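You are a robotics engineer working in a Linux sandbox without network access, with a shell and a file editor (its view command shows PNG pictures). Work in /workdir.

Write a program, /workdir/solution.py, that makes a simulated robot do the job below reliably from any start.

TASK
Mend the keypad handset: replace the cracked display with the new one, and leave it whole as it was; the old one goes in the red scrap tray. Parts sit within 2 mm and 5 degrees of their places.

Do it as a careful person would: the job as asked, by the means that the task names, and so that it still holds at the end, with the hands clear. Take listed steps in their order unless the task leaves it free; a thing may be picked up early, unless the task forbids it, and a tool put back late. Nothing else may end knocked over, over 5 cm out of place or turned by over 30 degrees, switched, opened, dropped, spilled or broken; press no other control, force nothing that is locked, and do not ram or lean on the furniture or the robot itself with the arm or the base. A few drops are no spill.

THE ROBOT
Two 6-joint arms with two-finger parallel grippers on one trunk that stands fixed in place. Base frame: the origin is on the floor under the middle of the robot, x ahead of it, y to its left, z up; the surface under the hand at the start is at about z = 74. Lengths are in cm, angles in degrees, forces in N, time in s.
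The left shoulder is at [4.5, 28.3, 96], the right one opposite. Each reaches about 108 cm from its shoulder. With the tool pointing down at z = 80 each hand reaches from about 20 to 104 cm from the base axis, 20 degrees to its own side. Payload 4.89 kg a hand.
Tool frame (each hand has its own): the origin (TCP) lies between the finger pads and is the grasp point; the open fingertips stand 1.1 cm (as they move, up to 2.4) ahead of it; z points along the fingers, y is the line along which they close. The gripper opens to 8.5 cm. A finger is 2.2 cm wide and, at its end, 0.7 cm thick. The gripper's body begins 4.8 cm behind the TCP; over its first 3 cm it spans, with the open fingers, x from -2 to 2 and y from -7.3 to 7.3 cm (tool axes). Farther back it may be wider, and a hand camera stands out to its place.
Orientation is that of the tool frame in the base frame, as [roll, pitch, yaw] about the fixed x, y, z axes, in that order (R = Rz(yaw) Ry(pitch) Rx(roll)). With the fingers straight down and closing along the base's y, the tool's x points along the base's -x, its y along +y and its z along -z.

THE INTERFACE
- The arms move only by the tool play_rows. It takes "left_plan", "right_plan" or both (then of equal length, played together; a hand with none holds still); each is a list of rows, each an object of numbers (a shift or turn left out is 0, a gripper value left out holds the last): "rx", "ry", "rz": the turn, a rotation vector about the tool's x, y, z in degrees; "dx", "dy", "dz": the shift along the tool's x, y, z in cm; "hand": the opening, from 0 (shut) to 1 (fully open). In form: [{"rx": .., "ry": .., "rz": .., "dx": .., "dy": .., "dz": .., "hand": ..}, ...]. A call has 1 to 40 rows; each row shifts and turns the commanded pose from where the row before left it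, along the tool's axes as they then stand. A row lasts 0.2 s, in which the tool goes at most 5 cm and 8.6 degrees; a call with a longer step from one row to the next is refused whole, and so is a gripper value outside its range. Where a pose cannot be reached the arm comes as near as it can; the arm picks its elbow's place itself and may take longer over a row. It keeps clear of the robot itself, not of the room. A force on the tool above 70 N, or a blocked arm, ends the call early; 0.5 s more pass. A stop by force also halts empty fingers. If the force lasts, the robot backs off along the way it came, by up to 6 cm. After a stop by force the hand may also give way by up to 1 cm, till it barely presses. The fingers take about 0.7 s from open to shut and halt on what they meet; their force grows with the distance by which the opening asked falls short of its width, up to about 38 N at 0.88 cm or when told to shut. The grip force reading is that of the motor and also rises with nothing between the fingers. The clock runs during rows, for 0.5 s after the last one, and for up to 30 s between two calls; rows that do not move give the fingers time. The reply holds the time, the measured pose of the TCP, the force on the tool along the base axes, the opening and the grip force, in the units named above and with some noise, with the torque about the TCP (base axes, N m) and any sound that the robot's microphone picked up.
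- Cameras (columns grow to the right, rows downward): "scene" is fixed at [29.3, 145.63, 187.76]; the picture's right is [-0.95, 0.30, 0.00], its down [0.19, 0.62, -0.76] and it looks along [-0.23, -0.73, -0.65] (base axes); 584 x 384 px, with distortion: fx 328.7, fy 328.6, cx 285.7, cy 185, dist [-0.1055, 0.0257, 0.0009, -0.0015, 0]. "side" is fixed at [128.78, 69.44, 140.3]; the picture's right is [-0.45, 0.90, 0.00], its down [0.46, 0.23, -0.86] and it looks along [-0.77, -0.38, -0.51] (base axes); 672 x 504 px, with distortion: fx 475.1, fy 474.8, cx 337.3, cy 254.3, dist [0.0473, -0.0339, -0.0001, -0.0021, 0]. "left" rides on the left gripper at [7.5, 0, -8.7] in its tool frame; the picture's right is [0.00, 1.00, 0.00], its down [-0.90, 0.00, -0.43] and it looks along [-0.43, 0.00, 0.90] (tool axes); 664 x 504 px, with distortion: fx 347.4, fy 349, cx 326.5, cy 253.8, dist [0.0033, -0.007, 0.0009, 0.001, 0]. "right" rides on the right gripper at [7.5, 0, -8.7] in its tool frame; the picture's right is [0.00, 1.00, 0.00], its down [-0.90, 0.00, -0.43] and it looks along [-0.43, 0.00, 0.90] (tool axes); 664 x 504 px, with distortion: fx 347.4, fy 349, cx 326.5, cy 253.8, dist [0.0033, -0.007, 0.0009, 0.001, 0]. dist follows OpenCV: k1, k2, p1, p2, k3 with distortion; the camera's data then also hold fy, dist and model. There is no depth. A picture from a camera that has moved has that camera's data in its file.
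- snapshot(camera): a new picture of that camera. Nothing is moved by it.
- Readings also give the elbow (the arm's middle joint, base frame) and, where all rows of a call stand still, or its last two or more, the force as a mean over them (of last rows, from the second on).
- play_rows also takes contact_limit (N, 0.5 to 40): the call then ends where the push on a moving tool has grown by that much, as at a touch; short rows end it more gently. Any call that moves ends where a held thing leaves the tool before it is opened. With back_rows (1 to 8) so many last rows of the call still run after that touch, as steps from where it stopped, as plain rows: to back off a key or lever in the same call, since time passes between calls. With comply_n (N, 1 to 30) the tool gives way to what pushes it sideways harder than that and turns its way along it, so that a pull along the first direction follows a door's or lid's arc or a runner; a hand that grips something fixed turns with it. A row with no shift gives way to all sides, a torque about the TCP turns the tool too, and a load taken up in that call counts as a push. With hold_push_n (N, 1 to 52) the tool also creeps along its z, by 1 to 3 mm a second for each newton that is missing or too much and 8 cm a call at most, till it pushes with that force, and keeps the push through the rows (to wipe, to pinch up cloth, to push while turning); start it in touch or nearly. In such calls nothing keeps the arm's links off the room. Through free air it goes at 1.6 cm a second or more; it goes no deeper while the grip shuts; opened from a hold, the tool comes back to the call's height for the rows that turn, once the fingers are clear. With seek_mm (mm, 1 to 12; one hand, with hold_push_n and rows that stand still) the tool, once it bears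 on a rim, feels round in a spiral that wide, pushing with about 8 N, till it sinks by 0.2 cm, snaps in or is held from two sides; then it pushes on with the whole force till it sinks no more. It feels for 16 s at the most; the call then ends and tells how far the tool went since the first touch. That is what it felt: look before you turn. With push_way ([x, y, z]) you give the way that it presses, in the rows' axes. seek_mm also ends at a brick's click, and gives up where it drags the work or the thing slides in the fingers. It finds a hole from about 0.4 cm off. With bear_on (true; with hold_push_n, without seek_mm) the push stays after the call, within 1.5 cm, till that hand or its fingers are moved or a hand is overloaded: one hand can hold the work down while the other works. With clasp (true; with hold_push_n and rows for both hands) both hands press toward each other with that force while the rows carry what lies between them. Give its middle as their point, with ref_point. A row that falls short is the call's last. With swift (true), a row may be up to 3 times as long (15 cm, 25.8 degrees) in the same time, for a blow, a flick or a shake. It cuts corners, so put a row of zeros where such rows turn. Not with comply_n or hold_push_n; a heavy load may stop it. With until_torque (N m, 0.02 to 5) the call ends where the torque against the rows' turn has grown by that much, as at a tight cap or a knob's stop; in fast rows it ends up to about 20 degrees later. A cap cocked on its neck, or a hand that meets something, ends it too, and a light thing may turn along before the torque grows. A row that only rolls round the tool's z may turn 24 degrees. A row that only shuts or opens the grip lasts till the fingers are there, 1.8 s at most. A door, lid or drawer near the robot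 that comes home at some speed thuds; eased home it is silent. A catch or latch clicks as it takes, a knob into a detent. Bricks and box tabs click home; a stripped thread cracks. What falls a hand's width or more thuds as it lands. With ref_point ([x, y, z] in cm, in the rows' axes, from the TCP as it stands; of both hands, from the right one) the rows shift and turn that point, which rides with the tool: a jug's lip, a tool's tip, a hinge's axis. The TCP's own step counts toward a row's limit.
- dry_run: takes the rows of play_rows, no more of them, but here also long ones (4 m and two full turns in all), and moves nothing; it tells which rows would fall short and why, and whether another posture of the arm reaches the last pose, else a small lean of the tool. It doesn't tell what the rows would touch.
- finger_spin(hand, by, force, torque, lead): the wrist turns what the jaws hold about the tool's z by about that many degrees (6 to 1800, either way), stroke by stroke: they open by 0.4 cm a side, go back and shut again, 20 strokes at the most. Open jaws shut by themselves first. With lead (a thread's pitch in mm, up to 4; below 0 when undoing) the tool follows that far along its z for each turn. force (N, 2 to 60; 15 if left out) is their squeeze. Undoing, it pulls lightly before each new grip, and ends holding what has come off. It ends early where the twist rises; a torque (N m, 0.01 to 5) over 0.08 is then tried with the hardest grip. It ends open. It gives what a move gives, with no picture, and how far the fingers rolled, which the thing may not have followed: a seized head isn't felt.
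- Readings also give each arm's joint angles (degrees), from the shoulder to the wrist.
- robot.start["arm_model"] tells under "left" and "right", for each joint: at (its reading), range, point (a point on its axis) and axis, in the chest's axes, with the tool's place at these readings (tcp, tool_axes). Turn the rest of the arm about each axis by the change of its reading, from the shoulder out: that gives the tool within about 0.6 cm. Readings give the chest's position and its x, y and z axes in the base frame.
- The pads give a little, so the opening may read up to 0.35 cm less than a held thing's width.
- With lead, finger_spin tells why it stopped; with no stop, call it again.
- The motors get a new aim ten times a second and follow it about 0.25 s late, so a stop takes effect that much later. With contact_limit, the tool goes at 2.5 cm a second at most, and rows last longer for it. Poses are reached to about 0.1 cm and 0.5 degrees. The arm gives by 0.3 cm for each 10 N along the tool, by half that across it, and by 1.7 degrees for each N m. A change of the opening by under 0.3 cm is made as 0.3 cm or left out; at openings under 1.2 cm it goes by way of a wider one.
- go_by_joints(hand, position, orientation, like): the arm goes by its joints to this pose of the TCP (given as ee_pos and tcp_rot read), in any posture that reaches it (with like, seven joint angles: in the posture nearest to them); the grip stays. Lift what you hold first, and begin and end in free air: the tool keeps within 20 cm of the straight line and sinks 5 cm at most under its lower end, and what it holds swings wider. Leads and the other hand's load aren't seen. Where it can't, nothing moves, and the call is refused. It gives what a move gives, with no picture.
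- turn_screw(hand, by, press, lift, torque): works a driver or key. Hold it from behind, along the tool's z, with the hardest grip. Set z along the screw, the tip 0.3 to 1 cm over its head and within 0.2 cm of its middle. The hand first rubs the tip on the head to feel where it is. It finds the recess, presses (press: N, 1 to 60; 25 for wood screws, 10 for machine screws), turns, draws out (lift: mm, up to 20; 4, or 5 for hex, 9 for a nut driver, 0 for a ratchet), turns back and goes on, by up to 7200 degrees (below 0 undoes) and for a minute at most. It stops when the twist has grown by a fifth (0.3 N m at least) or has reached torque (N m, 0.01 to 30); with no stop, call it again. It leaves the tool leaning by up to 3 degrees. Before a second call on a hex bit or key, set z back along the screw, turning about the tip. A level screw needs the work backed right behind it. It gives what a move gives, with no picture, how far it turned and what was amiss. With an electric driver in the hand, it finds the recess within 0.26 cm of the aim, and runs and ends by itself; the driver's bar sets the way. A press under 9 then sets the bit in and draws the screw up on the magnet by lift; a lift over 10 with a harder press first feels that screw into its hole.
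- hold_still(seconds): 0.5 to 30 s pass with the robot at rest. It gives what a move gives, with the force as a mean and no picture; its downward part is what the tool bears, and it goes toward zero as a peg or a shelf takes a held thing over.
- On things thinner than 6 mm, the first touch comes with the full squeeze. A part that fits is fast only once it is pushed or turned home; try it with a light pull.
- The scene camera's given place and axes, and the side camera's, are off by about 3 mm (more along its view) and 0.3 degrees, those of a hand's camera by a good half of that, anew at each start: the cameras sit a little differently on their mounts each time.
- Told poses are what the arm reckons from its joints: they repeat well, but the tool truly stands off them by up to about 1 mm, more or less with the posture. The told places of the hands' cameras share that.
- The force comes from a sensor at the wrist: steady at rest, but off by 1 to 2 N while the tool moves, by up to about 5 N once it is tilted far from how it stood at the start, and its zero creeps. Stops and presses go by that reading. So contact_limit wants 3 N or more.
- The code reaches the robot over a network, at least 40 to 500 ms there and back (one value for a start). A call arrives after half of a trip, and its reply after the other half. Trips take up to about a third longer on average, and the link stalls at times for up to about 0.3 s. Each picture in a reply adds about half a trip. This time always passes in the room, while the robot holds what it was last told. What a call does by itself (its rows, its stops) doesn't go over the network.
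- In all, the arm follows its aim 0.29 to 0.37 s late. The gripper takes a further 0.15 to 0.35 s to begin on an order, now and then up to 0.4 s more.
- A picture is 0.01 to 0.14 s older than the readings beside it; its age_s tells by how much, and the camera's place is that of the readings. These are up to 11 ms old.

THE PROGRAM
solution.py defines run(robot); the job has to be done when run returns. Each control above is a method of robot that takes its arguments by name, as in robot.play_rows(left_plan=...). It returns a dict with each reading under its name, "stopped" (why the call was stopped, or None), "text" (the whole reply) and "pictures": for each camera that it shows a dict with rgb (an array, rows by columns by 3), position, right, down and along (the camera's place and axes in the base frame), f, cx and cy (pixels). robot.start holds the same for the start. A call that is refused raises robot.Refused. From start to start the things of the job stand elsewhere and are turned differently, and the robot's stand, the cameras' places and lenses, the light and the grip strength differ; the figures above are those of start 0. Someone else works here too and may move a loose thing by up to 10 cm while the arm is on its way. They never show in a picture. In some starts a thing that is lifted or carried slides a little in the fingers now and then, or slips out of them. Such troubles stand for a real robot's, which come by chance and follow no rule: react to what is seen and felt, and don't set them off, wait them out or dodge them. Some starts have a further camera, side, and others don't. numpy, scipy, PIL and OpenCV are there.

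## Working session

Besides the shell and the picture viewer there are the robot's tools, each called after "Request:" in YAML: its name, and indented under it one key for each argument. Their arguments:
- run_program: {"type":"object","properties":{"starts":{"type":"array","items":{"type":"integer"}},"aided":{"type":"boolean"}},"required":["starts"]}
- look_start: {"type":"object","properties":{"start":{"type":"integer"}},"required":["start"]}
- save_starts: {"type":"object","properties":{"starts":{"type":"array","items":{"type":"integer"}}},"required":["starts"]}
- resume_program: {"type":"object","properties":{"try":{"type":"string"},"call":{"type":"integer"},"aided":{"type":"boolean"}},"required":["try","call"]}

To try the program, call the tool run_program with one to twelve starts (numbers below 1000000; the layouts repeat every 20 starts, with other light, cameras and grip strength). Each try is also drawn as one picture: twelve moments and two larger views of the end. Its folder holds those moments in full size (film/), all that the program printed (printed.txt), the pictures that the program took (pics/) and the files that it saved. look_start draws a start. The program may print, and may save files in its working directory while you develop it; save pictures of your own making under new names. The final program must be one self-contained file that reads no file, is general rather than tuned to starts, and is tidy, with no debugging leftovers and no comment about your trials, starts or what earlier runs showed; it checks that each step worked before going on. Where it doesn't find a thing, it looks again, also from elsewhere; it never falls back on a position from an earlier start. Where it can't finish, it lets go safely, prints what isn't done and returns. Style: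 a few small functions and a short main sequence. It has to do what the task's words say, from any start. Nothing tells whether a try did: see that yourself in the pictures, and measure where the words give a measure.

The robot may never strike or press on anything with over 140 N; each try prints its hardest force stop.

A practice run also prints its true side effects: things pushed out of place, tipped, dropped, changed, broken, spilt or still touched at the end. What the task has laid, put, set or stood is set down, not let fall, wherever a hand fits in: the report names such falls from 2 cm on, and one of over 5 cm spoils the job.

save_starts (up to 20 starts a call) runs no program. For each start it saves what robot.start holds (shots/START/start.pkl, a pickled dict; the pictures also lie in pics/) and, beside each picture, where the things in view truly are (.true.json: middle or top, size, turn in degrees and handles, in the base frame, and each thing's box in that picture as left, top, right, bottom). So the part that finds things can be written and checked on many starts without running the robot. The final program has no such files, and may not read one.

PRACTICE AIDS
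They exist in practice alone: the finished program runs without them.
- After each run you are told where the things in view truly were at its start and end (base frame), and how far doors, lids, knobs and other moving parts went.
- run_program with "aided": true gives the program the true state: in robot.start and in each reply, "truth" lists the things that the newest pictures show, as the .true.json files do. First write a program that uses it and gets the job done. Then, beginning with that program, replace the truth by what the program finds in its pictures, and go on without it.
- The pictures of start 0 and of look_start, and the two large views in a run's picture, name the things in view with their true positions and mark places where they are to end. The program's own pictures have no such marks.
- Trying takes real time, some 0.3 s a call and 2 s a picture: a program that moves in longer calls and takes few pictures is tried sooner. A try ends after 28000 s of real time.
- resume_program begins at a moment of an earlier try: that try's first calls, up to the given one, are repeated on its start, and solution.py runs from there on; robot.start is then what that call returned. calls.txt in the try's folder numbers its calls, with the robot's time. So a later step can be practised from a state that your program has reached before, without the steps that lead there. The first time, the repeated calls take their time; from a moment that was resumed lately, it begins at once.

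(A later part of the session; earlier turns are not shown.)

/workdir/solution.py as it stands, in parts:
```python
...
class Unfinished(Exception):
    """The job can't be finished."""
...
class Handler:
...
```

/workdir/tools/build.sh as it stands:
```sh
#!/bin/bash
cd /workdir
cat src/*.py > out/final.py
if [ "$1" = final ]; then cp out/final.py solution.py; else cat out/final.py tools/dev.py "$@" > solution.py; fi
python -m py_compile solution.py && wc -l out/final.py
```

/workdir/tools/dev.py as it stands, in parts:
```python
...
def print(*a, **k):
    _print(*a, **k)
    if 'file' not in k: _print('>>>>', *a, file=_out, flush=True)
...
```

Request:
run_program:
  starts: [1007,1012,3003,2009,3019,4006,2004,3000,1002,2005,1001,1008]
  aided: false

```text
start 1007: the program ran to its end; ended at 339 s after 265 calls; force stops 0; side effects: none; picture: runs/036_start1007/film.png
truly, at the start (base frame, cm): new display middle [33.6, -8.2, 75.8], turned -67.0 degrees; inner frame middle [44.7, 10.5, 78.1], turned -90.0 degrees; key mat middle [41.9, 10.5, 78.7], turned -90.0 degrees; phone body middle [44.8, 10.5, 77.4], turned -90.0 degrees; front cover middle [44.8, 10.5, 78.2], turned -90.0 degrees; cracked display middle [47.8, 10.5, 77.9], turned -90.0 degrees; keypad scrap top [52.1, 0.6, 74.6], turned -18.0 degrees; boxed phone middle [49.8, 46.0, 74.8], turned -2.0 degrees; black charger middle [34.7, 46.1, 75.0], turned 5.0 degrees; brown mailer right inner wall middle [36.3, 56.8, 74.1], turned to 0.0 degrees (shut 90.0, open 0.0); brown mailer right wall top middle [36.3, 60.3, 74.1], turned to 0.0 degrees (shut 90.0, open 0.0); brown mailer right back ear middle [44.8, 65.1, 74.1], turned to 0.0 degrees (shut 90.0, open 0.0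); brown mailer right lid wing middle [53.4, 65.9, 74.1], turned to 0.0 degrees (shut 90.0, open 0.0); red scrap tray middle [52.1, 0.6, 75.3], turned -18.0 degrees; brown mailer right outer wall middle [36.3, 63.9, 74.1], turned to -0.0 degrees (shut 90.0, open 0.0); leaflet middle [75.1, 7.8, 87.3], turned -96.0 degrees
truly, at the end (base frame, cm): new display middle [47.8, 10.5, 77.9], turned -90.0 degrees; inner frame middle [44.7, 10.5, 78.1], turned -90.0 degrees; key mat middle [41.9, 10.5, 78.7], turned -90.0 degrees; phone body middle [44.8, 10.5, 77.4], turned -90.0 degrees; front cover middle [44.8, 10.5, 78.2], turned -90.0 degrees; cracked display middle [52.1, 0.7, 74.8], turned -107.0 degrees; keypad scrap top [52.1, 0.6, 74.6], turned -18.0 degrees; red scrap tray middle [52.1, 0.6, 75.3], turned -18.0 degrees; display rest middle [33.6, -8.2, 74.9], turned -67.0 degrees; leaflet middle [75.1, 7.8, 87.3], turned -96.0 degrees; boxed phone middle [49.8, 46.0, 74.8], turned -2.0 degrees; black charger middle [34.7, 46.1, 75.0], turned 5.0 degrees
truly, parts that move: brown mailer right inner wall turns from 90 (shut) to 0 (open) degrees: 0 at the start, 0 to 0 on the way, 0 at the end; brown mailer right wall top turns from 90 (shut) to 0 (open) degrees: 0 at the start, 0 to 0 on the way, 0 at the end; brown mailer right back ear turns from 90 (shut) to 0 (open) degrees: 0 at the start, 0 to 0 on the way, 0 at the end; brown mailer right lid wing turns from 90 (shut) to 0 (open) degrees: 0 at the start, 0 to 0 on the way, 0 at the end; brown mailer right outer wall turns from 90 (shut) to 0 (open) degrees: -0 at the start, -0 to -0 on the way, -0 at the end; brown mailer right front ear turns from 90 (shut) to 0 (open) degrees: -0 at the start, -0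 to -0 on the way, -0 at the end
key mat: stopped in row 8 (left hand): the held thing left the tool; the commanded pose is now the measured one
The handset is mended.

start 1012: the program ran to its end; ended at 332 s after 237 calls; force stops 0; side effects: none; picture: runs/036_start1012/film.png
truly, at the start (base frame, cm): new display middle [37.9, 0.3, 75.8], turned -106.0 degrees; inner frame middle [60.3, 4.1, 78.1], turned -135.0 degrees; key mat middle [58.3, 6.1, 78.7], turned -135.0 degrees; phone body middle [60.3, 4.0, 77.4], turned -135.0 degrees; front cover middle [60.3, 4.0, 78.2], turned -135.0 degrees; cracked display middle [62.4, 1.9, 77.9], turned -135.0 degrees; keypad scrap top [50.1, -10.4, 74.6], turned 116.0 degrees; leaflet middle [83.7, -14.0, 87.3], turned -134.0 degrees; black charger middle [78.3, 36.3, 75.0], turned -40.0 degrees; red scrap tray middle [50.1, -10.4, 75.3], turned 116.0 degrees; boxed phone middle [89.0, 25.6, 74.8], turned -47.0 degrees; brown mailer right inner wall middle [87.0, 42.8, 74.1], turned to 0.0 degrees (shut 90.0, open 0.0); brown mailer right wall top middle [89.5, 45.3, 74.1], turned to 0.0 degrees (shut 90.0, open 0.0)
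truly, at the end (base frame, cm): new display middle [62.4, 1.9, 77.9], turned -135.0 degrees; inner frame middle [60.3, 4.0, 78.1], turned -135.0 degrees; key mat middle [58.2, 6.0, 78.7], turned -135.0 degrees; phone body middle [60.3, 4.0, 77.4], turned -135.0 degrees; front cover middle [60.3, 4.0, 78.2], turned -135.0 degrees; cracked display middle [50.2, -10.5, 74.8], turned -154.0 degrees; keypad scrap top [50.1, -10.4, 74.6], turned 116.0 degrees; red scrap tray middle [50.1, -10.4, 75.3], turned 116.0 degrees; display rest middle [37.9, 0.3, 74.9], turned -106.0 degrees; leaflet middle [83.7, -14.0, 87.3], turned -134.0 degrees; boxed phone middle [89.0, 25.6, 74.8], turned -47.0 degrees; black charger middle [78.3, 36.3, 75.0], turned -40.0 degrees
truly, parts that move: brown mailer right inner wall turns from 90 (shut) to 0 (open) degrees: 0 at the start, 0 to 0 on the way, 0 at the end; brown mailer right wall top turns from 90 (shut) to 0 (open) degrees: 0 at the start, 0 to 0 on the way, 0 at the end; brown mailer right outer wall turns from 90 (shut) to 0 (open) degrees: -0 at the start, -0 to -0 on the way, -0 at the end; brown mailer right front ear turns from 90 (shut) to 0 (open) degrees: -0 at the start, -0 to -0 on the way, -0 at the end; brown mailer right back ear turns from 90 (shut) to 0 (open) degrees: 0 at the start, 0 to 0 on the way, 0 at the end
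The handset is mended.

start 3003: the program ran to its end; ended at 340 s after 245 calls; force stops 0; side effects: none; picture: runs/036_start3003/film.png
truly, at the start (base frame, cm): new display middle [50.4, 5.9, 75.8], turned -169.0 degrees; inner frame middle [63.8, 0.5, 78.1], turned -135.0 degrees; key mat middle [61.8, 2.5, 78.7], turned -135.0 degrees; phone body middle [63.9, 0.5, 77.4], turned -135.0 degrees; front cover middle [63.9, 0.5, 78.2], turned -135.0 degrees; cracked display middle [66.0, -1.6, 77.9], turned -135.0 degrees; keypad scrap top [52.0, -13.5, 74.6], turned -50.0 degrees; red scrap tray middle [52.0, -13.5, 75.3], turned -50.0 degrees; black charger middle [81.9, 32.8, 75.0], turned -40.0 degrees; display rest middle [50.4, 5.9, 74.9], turned -169.0 degrees; leaflet middle [88.4, -18.3, 87.3], turned -134.0 degrees; boxed phone middle [92.5, 22.0, 74.8], turned -47.0 degrees
truly, at the end (base frame, cm): new display middle [66.0, -1.7, 77.9], turned -135.0 degrees; inner frame middle [63.8, 0.5, 78.1], turned -135.0 degrees; key mat middle [61.8, 2.6, 78.7], turned -135.0 degrees; phone body middle [63.9, 0.5, 77.4], turned -135.0 degrees; front cover middle [63.9, 0.5, 78.2], turned -135.0 degrees; cracked display middle [51.9, -13.7, 74.8], turned -140.0 degrees; keypad scrap top [52.0, -13.5, 74.6], turned -50.0 degrees; display rest middle [50.4, 5.9, 74.9], turned -169.0 degrees; red scrap tray middle [52.0, -13.5, 75.3], turned -50.0 degrees; leaflet middle [88.4, -18.3, 87.3], turned -134.0 degrees; boxed phone middle [92.5, 22.0, 74.8], turned -47.0 degrees; black charger middle [81.9, 32.8, 75.0], turned -40.0 degrees
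truly, parts that move: brown mailer right inner wall turns from 90 (shut) to 0 (open) degrees: 0 at the start, 0 to 0 on the way, 0 at the end; brown mailer right wall top turns from 90 (shut) to 0 (open) degrees: 0 at the start, 0 to 0 on the way, 0 at the end; brown mailer right outer wall turns from 90 (shut) to 0 (open) degrees: -0 at the start, -0 to -0 on the way, -0 at the end; brown mailer right front ear turns from 90 (shut) to 0 (open) degrees: -0 at the start, -0 to -0 on the way, -0 at the end; brown mailer right back ear turns from 90 (shut) to 0 (open) degrees: 0 at the start, 0 to 0 on the way, 0 at the end
The handset is mended.

start 2009: the program ran to its end; ended at 327 s after 253 calls; force stops 0; side effects: none; picture: runs/036_start2009/film.png
truly, at the start (base frame, cm): new display middle [43.8, 0.5, 75.8], turned -149.0 degrees; inner frame middle [60.3, 4.1, 78.1], turned -135.0 degrees; key mat middle [58.3, 6.1, 78.7], turned -135.0 degrees; phone body middle [60.3, 4.0, 77.4], turned -135.0 degrees; front cover middle [60.3, 4.0, 78.2], turned -135.0 degrees; cracked display middle [62.4, 1.9, 77.9], turned -135.0 degrees; keypad scrap top [52.8, -8.1, 74.6], turned -21.0 degrees; red scrap tray middle [52.8, -8.1, 75.3], turned -21.0 degrees; leaflet middle [81.6, -18.9, 87.3], turned -137.0 degrees; display rest middle [43.8, 0.5, 74.9], turned -149.0 degrees; black charger middle [78.3, 36.3, 75.0], turned -40.0 degrees; boxed phone middle [89.0, 25.6, 74.8], turned -47.0 degrees; brown mailer right inner wall middle [87.0, 42.8, 74.1], turned to 0.0 degrees (shut 90.0, open 0.0)
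truly, at the end (base frame, cm): new display middle [62.4, 1.9, 77.9], turned -135.0 degrees; inner frame middle [60.3, 4.1, 78.1], turned -135.0 degrees; key mat middle [58.3, 6.1, 78.7], turned -135.0 degrees; phone body middle [60.3, 4.0, 77.4], turned -135.0 degrees; front cover middle [60.3, 4.0, 78.2], turned -135.0 degrees; cracked display middle [52.9, -7.9, 74.8], turned -111.0 degrees; keypad scrap top [52.8, -8.1, 74.6], turned -21.0 degrees; red scrap tray middle [52.8, -8.1, 75.3], turned -21.0 degrees; display rest middle [43.8, 0.5, 74.9], turned -149.0 degrees; leaflet middle [81.6, -18.9, 87.3], turned -137.0 degrees; boxed phone middle [89.0, 25.6, 74.8], turned -47.0 degrees; black charger middle [78.3, 36.3, 75.0], turned -40.0 degrees
truly, parts that move: brown mailer right inner wall turns from 90 (shut) to 0 (open) degrees: 0 at the start, 0 to 0 on the way, 0 at the end; brown mailer right wall top turns from 90 (shut) to 0 (open) degrees: 0 at the start, 0 to 0 on the way, 0 at the end; brown mailer right outer wall turns from 90 (shut) to 0 (open) degrees: -0 at the start, -0 to -0 on the way, -0 at the end; brown mailer right front ear turns from 90 (shut) to 0 (open) degrees: -0 at the start, -0 to -0 on the way, -0 at the end; brown mailer right back ear turns from 90 (shut) to 0 (open) degrees: 0 at the start, 0 to 0 on the way, 0 at the end; brown mailer right lid wing turns from 90 (shut) to 0 (open) degrees: 0 at the start, 0 to 0 on the way, 0 at the end
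inner frame: it isn't where it was
The handset is mended.

start 3019: the program ran to its end; ended at 353 s after 240 calls; force stops 0; side effects: none; picture: runs/036_start3019/film.png
truly, at the start (base frame, cm): new display middle [51.1, 14.7, 75.8], turned -130.0 degrees; inner frame middle [63.8, 7.6, 78.1], turned -135.0 degrees; key mat middle [61.8, 9.6, 78.7], turned -135.0 degrees; phone body middle [63.9, 7.6, 77.4], turned -135.0 degrees; front cover middle [63.9, 7.6, 78.2], turned -135.0 degrees; cracked display middle [66.0, 5.4, 77.9], turned -135.0 degrees; keypad scrap top [54.9, -4.1, 74.6], turned -29.0 degrees; red scrap tray middle [54.9, -4.1, 75.3], turned -29.0 degrees; display rest middle [51.1, 14.7, 74.9], turned -130.0 degrees; leaflet middle [88.4, -12.2, 87.3], turned -129.0 degrees; black charger middle [81.9, 39.9, 75.0], turned -40.0 degrees
truly, at the end (base frame, cm): new display middle [66.0, 5.4, 77.9], turned -135.0 degrees; inner frame middle [63.8, 7.6, 78.1], turned -135.0 degrees; key mat middle [61.8, 9.5, 78.7], turned -135.0 degrees; phone body middle [63.9, 7.6, 77.4], turned -135.0 degrees; front cover middle [63.9, 7.6, 78.2], turned -135.0 degrees; cracked display middle [55.0, -3.9, 74.8], turned -119.0 degrees; keypad scrap top [54.9, -4.1, 74.6], turned -29.0 degrees; display rest middle [51.1, 14.7, 74.9], turned -130.0 degrees; red scrap tray middle [54.9, -4.1, 75.3], turned -29.0 degrees; leaflet middle [88.4, -12.2, 87.3], turned -129.0 degrees; boxed phone middle [92.5, 29.1, 74.8], turned -47.0 degrees; black charger middle [81.9, 39.9, 75.0], turned -40.0 degrees
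truly, parts that move: brown mailer right inner wall turns from 90 (shut) to 0 (open) degrees: 0 at the start, 0 to 0 on the way, 0 at the end; brown mailer right wall top turns from 90 (shut) to 0 (open) degrees: 0 at the start, 0 to 0 on the way, 0 at the end; brown mailer right outer wall turns from 90 (shut) to 0 (open) degrees: -0 at the start, -0 to -0 on the way, -0 at the end; brown mailer right front ear turns from 90 (shut) to 0 (open) degrees: -0 at the start, -0 to -0 on the way, -0 at the end; brown mailer right back ear turns from 90 (shut) to 0 (open) degrees: 0 at the start, 0 to 0 on the way, 0 at the end
The handset is mended.

start 4006: the program ran to its end; ended at 332 s after 241 calls; force stops 0; side effects: none; picture: runs/036_start4006/film.png
truly, at the start (base frame, cm): new display middle [47.2, 4.3, 75.8], turned -141.0 degrees; inner frame middle [60.3, -3.0, 78.1], turned -135.0 degrees; key mat middle [58.3, -1.0, 78.7], turned -135.0 degrees; phone body middle [60.3, -3.1, 77.4], turned -135.0 degrees; front cover middle [60.3, -3.1, 78.2], turned -135.0 degrees; cracked display middle [62.4, -5.2, 77.9], turned -135.0 degrees; keypad scrap top [51.8, -18.6, 74.6], turned -135.0 degrees; leaflet middle [82.3, -24.1, 87.3], turned -136.0 degrees; display rest middle [47.2, 4.3, 74.9], turned -141.0 degrees; red scrap tray middle [51.8, -18.6, 75.3], turned -135.0 degrees; black charger middle [78.3, 29.3, 75.0], turned -40.0 degrees; boxed phone middle [89.0, 18.5, 74.8], turned -47.0 degrees
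truly, at the end (base frame, cm): new display middle [62.4, -5.2, 77.9], turned -135.0 degrees; inner frame middle [60.3, -3.0, 78.1], turned -135.0 degrees; key mat middle [58.3, -1.1, 78.7], turned -135.0 degrees; phone body middle [60.3, -3.1, 77.4], turned -135.0 degrees; front cover middle [60.3, -3.1, 78.2], turned -135.0 degrees; cracked display middle [52.0, -18.6, 74.8], turned -134.0 degrees; keypad scrap top [51.8, -18.6, 74.6], turned -135.0 degrees; display rest middle [47.2, 4.3, 74.9], turned -141.0 degrees; red scrap tray middle [51.8, -18.6, 75.3], turned -135.0 degrees; leaflet middle [82.3, -24.1, 87.3], turned -136.0 degrees; boxed phone middle [89.0, 18.5, 74.8], turned -47.0 degrees; black charger middle [78.3, 29.3, 75.0], turned -40.0 degrees
truly, parts that move: brown mailer right inner wall turns from 90 (shut) to 0 (open) degrees: 0 at the start, 0 to 0 on the way, 0 at the end; brown mailer right wall top turns from 90 (shut) to 0 (open) degrees: 0 at the start, 0 to 0 on the way, 0 at the end; brown mailer right outer wall turns from 90 (shut) to 0 (open) degrees: -0 at the start, -0 to -0 on the way, -0 at the end; brown mailer right front ear turns from 90 (shut) to 0 (open) degrees: -0 at the start, -0 to -0 on the way, -0 at the end; brown mailer right back ear turns from 90 (shut) to 0 (open) degrees: 0 at the start, 0 to 0 on the way, 0 at the end; brown mailer right lid wing turns from 90 (shut) to 0 (open) degrees: 0 at the start, 0 to 0 on the way, 0 at the end
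The handset is mended.

start 2004: the program ran to its end; ended at 325 s after 251 calls; force stops 0; side effects: none; picture: runs/036_start2004/film.png
truly, at the start (base frame, cm): new display middle [38.5, -1.9, 75.8], turned -151.0 degrees; inner frame middle [60.3, 4.1, 78.1], turned -135.0 degrees; key mat middle [58.3, 6.1, 78.7], turned -135.0 degrees; phone body middle [60.3, 4.0, 77.4], turned -135.0 degrees; front cover middle [60.3, 4.0, 78.2], turned -135.0 degrees; cracked display middle [62.4, 1.9, 77.9], turned -135.0 degrees; keypad scrap top [54.8, -5.8, 74.6], turned 179.0 degrees; black charger middle [78.3, 36.3, 75.0], turned -40.0 degrees; red scrap tray middle [54.8, -5.8, 75.3], turned 179.0 degrees; brown mailer right inner wall middle [87.0, 42.8, 74.1], turned to 0.0 degrees (shut 90.0, open 0.0); leaflet middle [86.2, -14.3, 87.3], turned -131.0 degrees; brown mailer right wall top middle [89.5, 45.3, 74.1], turned to 0.0 degrees (shut 90.0, open 0.0); boxed phone middle [89.0, 25.6, 74.8], turned -47.0 degrees; brown mailer right front ear middle [86.9, 54.7, 74.1], turned to -0.0 degrees (shut 90.0, open 0.0); brown mailer right outer wall middle [92.0, 47.8, 74.1], turned to -0.0 degrees (shut 90.0, open 0.0); display rest middle [38.5, -1.9, 74.9], turned -151.0 degrees
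truly, at the end (base frame, cm): new display middle [62.4, 1.9, 77.9], turned -135.0 degrees; inner frame middle [60.3, 4.0, 78.1], turned -135.0 degrees; key mat middle [58.2, 6.1, 78.7], turned -135.0 degrees; phone body middle [60.3, 4.0, 77.4], turned -135.0 degrees; front cover middle [60.3, 4.0, 78.2], turned -135.0 degrees; cracked display middle [54.9, -5.7, 74.8], turned 179.0 degrees; keypad scrap top [54.8, -5.8, 74.6], turned 179.0 degrees; red scrap tray middle [54.8, -5.8, 75.3], turned 179.0 degrees; display rest middle [38.5, -1.9, 74.9], turned -151.0 degrees; leaflet middle [86.2, -14.3, 87.3], turned -131.0 degrees; boxed phone middle [89.0, 25.6, 74.8], turned -47.0 degrees; black charger middle [78.3, 36.3, 75.0], turned -40.0 degrees
truly, parts that move: brown mailer right inner wall turns from 90 (shut) to 0 (open) degrees: 0 at the start, 0 to 0 on the way, 0 at the end; brown mailer right wall top turns from 90 (shut) to 0 (open) degrees: 0 at the start, 0 to 0 on the way, 0 at the end; brown mailer right front ear turns from 90 (shut) to 0 (open) degrees: -0 at the start, -0 to -0 on the way, -0 at the end; brown mailer right outer wall turns from 90 (shut) to 0 (open) degrees: -0 at the start, -0 to -0 on the way, -0 at the end; brown mailer right back ear turns from 90 (shut) to 0 (open) degrees: 0 at the start, 0 to 0 on the way, 0 at the end
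key mat: it isn't where it was
The handset is mended.

start 3000: the program ran to its end; ended at 342 s after 244 calls; force stops 0; side effects: none; picture: runs/036_start3000/film.png
truly, at the start (base frame, cm): new display middle [47.0, 4.7, 75.8], turned -105.0 degrees; inner frame middle [60.3, 4.1, 78.1], turned -135.0 degrees; key mat middle [58.3, 6.1, 78.7], turned -135.0 degrees; phone body middle [60.3, 4.0, 77.4], turned -135.0 degrees; front cover middle [60.3, 4.0, 78.2], turned -135.0 degrees; cracked display middle [62.4, 1.9, 77.9], turned -135.0 degrees; keypad scrap top [49.6, -9.1, 74.6], turned 142.0 degrees; red scrap tray middle [49.6, -9.1, 75.3], turned 142.0 degrees; display rest middle [47.0, 4.7, 74.9], turned -105.0 degrees; black charger middle [78.3, 36.3, 75.0], turned -40.0 degrees; leaflet middle [87.2, -11.4, 87.3], turned -132.0 degrees
truly, at the end (base frame, cm): new display middle [62.4, 1.9, 77.9], turned -135.0 degrees; inner frame middle [60.3, 4.0, 78.1], turned -135.0 degrees; key mat middle [58.3, 6.1, 78.7], turned -135.0 degrees; phone body middle [60.3, 4.0, 77.4], turned -135.0 degrees; front cover middle [60.3, 4.0, 78.2], turned -135.0 degrees; cracked display middle [49.6, -9.1, 74.8], turned -128.0 degrees; keypad scrap top [49.6, -9.1, 74.6], turned 142.0 degrees; display rest middle [47.0, 4.7, 74.9], turned -105.0 degrees; red scrap tray middle [49.6, -9.1, 75.3], turned 142.0 degrees; leaflet middle [87.2, -11.4, 87.3], turned -132.0 degrees; boxed phone middle [89.0, 25.6, 74.8], turned -47.0 degrees; black charger middle [78.3, 36.3, 75.0], turned -40.0 degrees
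truly, parts that move: brown mailer right inner wall turns from 90 (shut) to 0 (open) degrees: 0 at the start, 0 to 0 on the way, 0 at the end; brown mailer right outer wall turns from 90 (shut) to 0 (open) degrees: -0 at the start, -0 to -0 on the way, -0 at the end; brown mailer right front ear turns from 90 (shut) to 0 (open) degrees: -0 at the start, -0 to -0 on the way, -0 at the end; brown mailer right back ear turns from 90 (shut) to 0 (open) degrees: 0 at the start, 0 to 0 on the way, 0 at the end; brown mailer right lid wing turns from 90 (shut) to 0 (open) degrees: 0 at the start, 0 to 0 on the way, 0 at the end
The handset is mended.

start 1002: the program ran to its end; ended at 301 s after 239 calls; force stops 0; side effects: none; picture: runs/036_start1002/film.png
truly, at the start (base frame, cm): new display middle [42.8, 3.6, 75.8], turned -106.0 degrees; inner frame middle [63.8, 7.6, 78.1], turned -135.0 degrees; key mat middle [61.8, 9.6, 78.7], turned -135.0 degrees; phone body middle [63.9, 7.6, 77.4], turned -135.0 degrees; front cover middle [63.9, 7.6, 78.2], turned -135.0 degrees; cracked display middle [66.0, 5.4, 77.9], turned -135.0 degrees; keypad scrap top [60.3, -5.9, 74.6], turned -59.0 degrees; black charger middle [81.9, 39.9, 75.0], turned -40.0 degrees; red scrap tray middle [60.3, -5.9, 75.3], turned -59.0 degrees; boxed phone middle [92.5, 29.1, 74.8], turned -47.0 degrees; brown mailer right inner wall middle [90.5, 46.3, 74.1], turned to 0.0 degrees (shut 90.0, open 0.0); brown mailer right wall top middle [93.0, 48.8, 74.1], turned to 0.0 degrees (shut 90.0, open 0.0); display rest middle [42.8, 3.6, 74.9], turned -106.0 degrees; brown mailer right front ear middle [90.4, 58.2, 74.1], turned to -0.0 degrees (shut 90.0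, open 0.0); brown mailer right outer wall middle [95.6, 51.4, 74.1], turned to -0.0 degrees (shut 90.0, open 0.0)
truly, at the end (base frame, cm): new display middle [66.0, 5.4, 77.9], turned -135.0 degrees; inner frame middle [63.8, 7.6, 78.1], turned -135.0 degrees; key mat middle [61.9, 9.6, 78.7], turned -135.0 degrees; phone body middle [63.9, 7.6, 77.4], turned -135.0 degrees; front cover middle [63.9, 7.6, 78.2], turned -135.0 degrees; cracked display middle [60.1, -5.7, 74.8], turned -149.0 degrees; keypad scrap top [60.3, -5.9, 74.6], turned -59.0 degrees; red scrap tray middle [60.3, -5.9, 75.3], turned -59.0 degrees; display rest middle [42.8, 3.6, 74.9], turned -106.0 degrees; leaflet middle [88.0, -12.7, 87.3], turned -140.0 degrees; boxed phone middle [92.5, 29.1, 74.8], turned -47.0 degrees; black charger middle [81.9, 39.9, 75.0], turned -40.0 degrees
truly, parts that move: brown mailer right inner wall turns from 90 (shut) to 0 (open) degrees: 0 at the start, 0 to 0 on the way, 0 at the end; brown mailer right wall top turns from 90 (shut) to 0 (open) degrees: 0 at the start, 0 to 0 on the way, 0 at the end; brown mailer right front ear turns from 90 (shut) to 0 (open) degrees: -0 at the start, -0 to -0 on the way, -0 at the end; brown mailer right outer wall turns from 90 (shut) to 0 (open) degrees: -0 at the start, -0 to -0 on the way, -0 at the end; brown mailer right back ear turns from 90 (shut) to 0 (open) degrees: 0 at the start, 0 to 0 on the way, 0 at the end
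The handset is mended.

start 2005: the program ran to its end; ended at 302 s after 232 calls; force stops 0; side effects: none; picture: runs/036_start2005/film.png
truly, at the start (base frame, cm): new display middle [45.3, 4.6, 75.8], turned -113.0 degrees; inner frame middle [63.8, 7.6, 78.1], turned -135.0 degrees; key mat middle [61.8, 9.6, 78.7], turned -135.0 degrees; phone body middle [63.9, 7.6, 77.4], turned -135.0 degrees; front cover middle [63.9, 7.6, 78.2], turned -135.0 degrees; cracked display middle [66.0, 5.4, 77.9], turned -135.0 degrees; keypad scrap top [52.0, -5.6, 74.6], turned 56.0 degrees; red scrap tray middle [52.0, -5.6, 75.3], turned 56.0 degrees; black charger middle [81.9, 39.9, 75.0], turned -40.0 degrees; leaflet middle [82.2, -13.0, 87.3], turned -138.0 degrees; display rest middle [45.3, 4.6, 74.9], turned -113.0 degrees; boxed phone middle [92.5, 29.1, 74.8], turned -47.0 degrees
truly, at the end (base frame, cm): new display middle [65.9, 5.4, 77.9], turned -135.0 degrees; inner frame middle [63.8, 7.6, 78.1], turned -135.0 degrees; key mat middle [61.8, 9.6, 78.7], turned -135.0 degrees; phone body middle [63.9, 7.6, 77.4], turned -135.0 degrees; front cover middle [63.9, 7.6, 78.2], turned -135.0 degrees; cracked display middle [51.9, -5.5, 74.8], turned -124.0 degrees; keypad scrap top [52.0, -5.6, 74.6], turned 56.0 degrees; red scrap tray middle [52.0, -5.6, 75.3], turned 56.0 degrees; display rest middle [45.3, 4.6, 74.9], turned -113.0 degrees; leaflet middle [82.2, -13.0, 87.3], turned -138.0 degrees; boxed phone middle [92.5, 29.1, 74.8], turned -47.0 degrees; black charger middle [81.9, 39.9, 75.0], turned -40.0 degrees
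truly, parts that move: brown mailer right inner wall turns from 90 (shut) to 0 (open) degrees: 0 at the start, 0 to 0 on the way, 0 at the end; brown mailer right wall top turns from 90 (shut) to 0 (open) degrees: 0 at the start, 0 to 0 on the way, 0 at the end; brown mailer right outer wall turns from 90 (shut) to 0 (open) degrees: -0 at the start, -0 to -0 on the way, -0 at the end; brown mailer right front ear turns from 90 (shut) to 0 (open) degrees: -0 at the start, -0 to -0 on the way, -0 at the end; brown mailer right back ear turns from 90 (shut) to 0 (open) degrees: 0 at the start, 0 to 0 on the way, 0 at the end
The handset is mended.

start 1001: the program ran to its end; ended at 301 s after 234 calls; force stops 0; side effects: none; picture: runs/036_start1001/film.png
truly, at the start (base frame, cm): new display middle [44.3, 4.2, 75.8], turned -160.0 degrees; inner frame middle [56.7, 0.5, 78.1], turned -135.0 degrees; key mat middle [54.7, 2.5, 78.7], turned -135.0 degrees; phone body middle [56.8, 0.5, 77.4], turned -135.0 degrees; front cover middle [56.8, 0.5, 78.2], turned -135.0 degrees; cracked display middle [58.9, -1.6, 77.9], turned -135.0 degrees; keypad scrap top [43.3, -13.9, 74.6], turned 46.0 degrees; leaflet middle [83.9, -13.8, 87.3], turned -141.0 degrees; red scrap tray middle [43.3, -13.9, 75.3], turned 46.0 degrees; black charger middle [74.8, 32.8, 75.0], turned -40.0 degrees; brown mailer right inner wall middle [83.5, 39.3, 74.1], turned to 0.0 degrees (shut 90.0, open 0.0); boxed phone middle [85.4, 22.0, 74.8], turned -47.0 degrees; brown mailer right wall top middle [86.0, 41.7, 74.1], turned to 0.0 degrees (shut 90.0, open 0.0); brown mailer right front ear middle [83.4, 51.2, 74.1], turned to -0.0 degrees (shut 90.0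, open 0.0); brown mailer right outer wall middle [88.5, 44.3, 74.1], turned to -0.0 degrees (shut 90.0, open 0.0)
truly, at the end (base frame, cm): new display middle [58.9, -1.7, 77.9], turned -135.0 degrees; inner frame middle [56.8, 0.5, 78.1], turned -135.0 degrees; key mat middle [54.8, 2.6, 78.7], turned -135.0 degrees; phone body middle [56.8, 0.5, 77.4], turned -135.0 degrees; front cover middle [56.8, 0.5, 78.2], turned -135.0 degrees; cracked display middle [43.5, -14.1, 74.8], turned -132.0 degrees; keypad scrap top [43.3, -13.9, 74.6], turned 46.0 degrees; display rest middle [44.3, 4.2, 74.9], turned -160.0 degrees; red scrap tray middle [43.3, -13.9, 75.3], turned 46.0 degrees; leaflet middle [83.9, -13.8, 87.3], turned -141.0 degrees; boxed phone middle [85.4, 22.0, 74.8], turned -47.0 degrees; black charger middle [74.8, 32.8, 75.0], turned -40.0 degrees
truly, parts that move: brown mailer right inner wall turns from 90 (shut) to 0 (open) degrees: 0 at the start, 0 to 0 on the way, 0 at the end; brown mailer right wall top turns from 90 (shut) to 0 (open) degrees: 0 at the start, 0 to 0 on the way, 0 at the end; brown mailer right front ear turns from 90 (shut) to 0 (open) degrees: -0 at the start, -0 to -0 on the way, -0 at the end; brown mailer right outer wall turns from 90 (shut) to 0 (open) degrees: -0 at the start, -0 to -0 on the way, -0 at the end; brown mailer right back ear turns from 90 (shut) to 0 (open) degrees: 0 at the start, 0 to 0 on the way, 0 at the end
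cracked display: stopped in row 36 (left hand): the held thing left the tool; the commanded pose is now the measured one
The handset is mended.

start 1008: the program ran to its end; ended at 323 s after 239 calls; force stops 0; side effects: none; picture: runs/036_start1008/film.png
truly, at the start (base frame, cm): new display middle [52.0, 2.3, 75.8], turned -127.0 degrees; inner frame middle [67.4, 11.1, 78.1], turned -135.0 degrees; key mat middle [65.3, 13.1, 78.7], turned -135.0 degrees; phone body middle [67.4, 11.1, 77.4], turned -135.0 degrees; front cover middle [67.4, 11.1, 78.2], turned -135.0 degrees; cracked display middle [69.5, 9.0, 77.9], turned -135.0 degrees; keypad scrap top [65.5, -1.1, 74.6], turned 38.0 degrees; red scrap tray middle [65.5, -1.1, 75.3], turned 38.0 degrees; display rest middle [52.0, 2.3, 74.9], turned -127.0 degrees; leaflet middle [87.9, -9.8, 87.3], turned -129.0 degrees; black charger middle [85.4, 43.4, 75.0], turned -40.0 degrees
truly, at the end (base frame, cm): new display middle [69.5, 9.0, 77.9], turned -135.0 degrees; inner frame middle [67.4, 11.1, 78.1], turned -135.0 degrees; key mat middle [65.4, 13.1, 78.7], turned -135.0 degrees; phone body middle [67.4, 11.1, 77.4], turned -135.0 degrees; front cover middle [67.4, 11.1, 78.2], turned -135.0 degrees; cracked display middle [65.4, -1.0, 74.8], turned -142.0 degrees; keypad scrap top [65.5, -1.1, 74.6], turned 38.0 degrees; red scrap tray middle [65.5, -1.1, 75.3], turned 38.0 degrees; display rest middle [52.0, 2.3, 74.9], turned -127.0 degrees; leaflet middle [87.9, -9.8, 87.3], turned -129.0 degrees; boxed phone middle [96.0, 32.6, 74.8], turned -47.0 degrees; black charger middle [85.4, 43.4, 75.0], turned -40.0 degrees
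truly, parts that move: brown mailer right inner wall turns from 90 (shut) to 0 (open) degrees: 0 at the start, 0 to 0 on the way, 0 at the end; brown mailer right wall top turns from 90 (shut) to 0 (open) degrees: 0 at the start, 0 to 0 on the way, 0 at the end; brown mailer right outer wall turns from 90 (shut) to 0 (open) degrees: -0 at the start, -0 to -0 on the way, -0 at the end; brown mailer right front ear turns from 90 (shut) to 0 (open) degrees: -0 at the start, -0 to -0 on the way, -0 at the end; brown mailer right back ear turns from 90 (shut) to 0 (open) degrees: 0 at the start, 0 to 0 on the way, 0 at the end
The handset is mended.
```

```bash
cd /workdir && python - <<'EOF'
import glob,cv2,numpy as np
ims=[]
for r in sorted(glob.glob('/workdir/runs/03[16]_start*')):
    f=sorted(glob.glob(r+'/pics/*left.png'))[-1]
    im=cv2.resize(cv2.imread(f)[:440,:470],(300,281),interpolation=cv2.INTER_AREA); cv2.putText(im,r.split('_')[-1],(4,14),0,0.5,(0,255,255),1); ims.append(im)
print(len(ims))
cv2.imwrite('/workdir/out/a.png',np.vstack([np.hstack(ims[i:i+6]) for i in range(0,24,6)]))
EOF
cp solution.py out/final_v26.py
cat > tools/giveup.py <<'EOF'
_align = Handler.align
def _fail(self, part, height):
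    if part is self.bench.frame: raise Unfinished("forced for the test")
    return _align(self, part, height)
Handler.align = _fail
EOF
tools/build.sh tools/giveup.py; cat runs/03[016]_start*/printed.txt | sed 's/stopped in row.*left the tool.*/slipped out/' | sort | uniq -c; grep -l "left the tool" runs/03[016]_start*/printed.txt | wc -l
```

```text
24
1105 out/final.py
     34 The handset is mended.
      3 cracked display: slipped out
      2 front cover: it isn't where it was
      2 inner frame: it isn't where it was
      1 inner frame: slipped out
      3 key mat: it isn't where it was
      7 key mat: slipped out
      3 new display: slipped out
12
```

View /workdir/out/a.png

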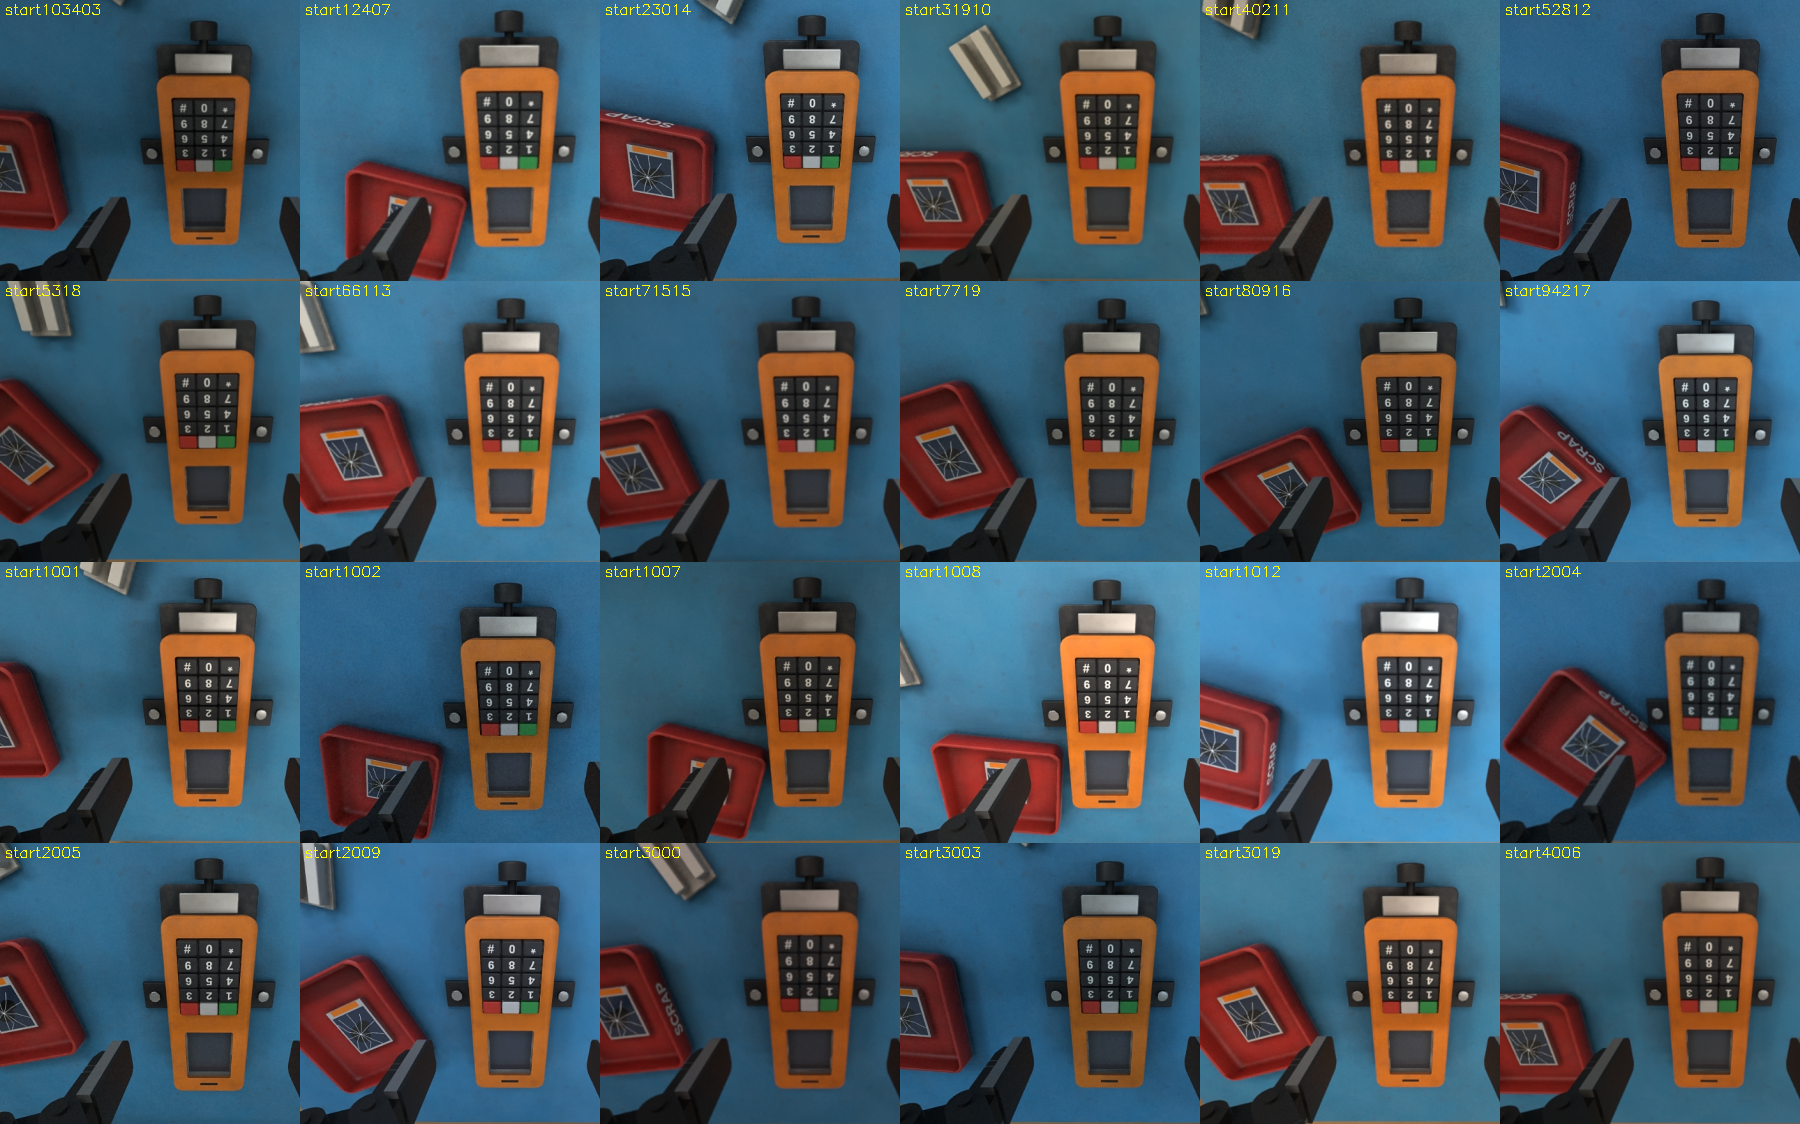

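Request:
run_program:
  starts: [120]
  aided: true

```text
start 120: the program ran to its end; ended at 257 s after 170 calls; force stops 0; side effects: none; picture: runs/037_start120/film.png
truly, at the start (base frame, cm): new display middle [47.0, 4.7, 75.8], turned -105.0 degrees; inner frame middle [60.3, 4.1, 78.1], turned -135.0 degrees; key mat middle [58.3, 6.1, 78.7], turned -135.0 degrees; phone body middle [60.3, 4.0, 77.4], turned -135.0 degrees; front cover middle [60.3, 4.0, 78.2], turned -135.0 degrees; cracked display middle [62.4, 1.9, 77.9], turned -135.0 degrees; keypad scrap top [49.6, -9.1, 74.6], turned 142.0 degrees; leaflet middle [87.2, -11.4, 87.3], turned -132.0 degrees; red scrap tray middle [49.6, -9.1, 75.3], turned 142.0 degrees; display rest middle [47.0, 4.7, 74.9], turned -105.0 degrees; black charger middle [78.3, 36.3, 75.0], turned -40.0 degrees
truly, at the end (base frame, cm): new display middle [62.4, 1.9, 77.9], turned -135.0 degrees; inner frame middle [70.3, 9.7, 74.6], turned -135.0 degrees; key mat middle [58.7, 18.2, 74.5], turned -135.0 degrees; phone body middle [60.3, 4.0, 77.4], turned -135.0 degrees; front cover middle [64.5, 23.8, 74.8], turned -135.0 degrees; cracked display middle [49.4, -9.1, 74.8], turned -128.0 degrees; keypad scrap top [49.6, -9.1, 74.6], turned 142.0 degrees; leaflet middle [87.2, -11.4, 87.3], turned -132.0 degrees; display rest middle [47.0, 4.7, 74.9], turned -105.0 degrees; boxed phone middle [89.0, 25.6, 74.8], turned -47.0 degrees; red scrap tray middle [49.6, -9.1, 75.3], turned 142.0 degrees; black charger middle [78.3, 36.3, 75.0], turned -40.0 degrees; brown mailer right inner wall middle [87.0, 42.8, 74.1], turned to 0.0 degrees (shut 90.0, open 0.0)
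truly, parts that move: brown mailer right inner wall turns from 90 (shut) to 0 (open) degrees: 0 at the start, 0 to 0 on the way, 0 at the end; brown mailer right wall top turns from 90 (shut) to 0 (open) degrees: 0 at the start, 0 to 0 on the way, 0 at the end; brown mailer right outer wall turns from 90 (shut) to 0 (open) degrees: -0 at the start, -0 to -0 on the way, -0 at the end; brown mailer right front ear turns from 90 (shut) to 0 (open) degrees: -0 at the start, -0 to -0 on the way, -0 at the end; brown mailer right back ear turns from 90 (shut) to 0 (open) degrees: 0 at the start, 0 to 0 on the way, 0 at the end
Stopped: forced for the test. Not done: fit the inner frame, fit the key mat, fit the front cover
calls 170 pictures 62 time 256.9
```

```bash
cd /workdir && cat tools/build.sh && tools/build.sh final; md5sum solution.py out/final_v26.py; wc -l solution.py; python3 -m py_compile solution.py && echo compiled; grep -nE "open\(|pickle|truth|imwrite|\.save|debug|DEBUG|start [0-9]|trial" solution.py; ls; ls tries 2>/dev/null | tail -8
```

```text
#!/bin/bash
cd /workdir
cat src/*.py > out/final.py
if [ "$1" = final ]; then cp out/final.py solution.py; else cat out/final.py tools/dev.py "$@" > solution.py; fi
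python -m py_compile solution.py && wc -l out/final.py
1105 out/final.py
632c504d439affd35dbec6f204d44a17  solution.py
632c504d439affd35dbec6f204d44a17  out/final_v26.py
1105 solution.py
compiled
__pycache__
out
pics
runs
shots
solution.py
src
start0
tools
```

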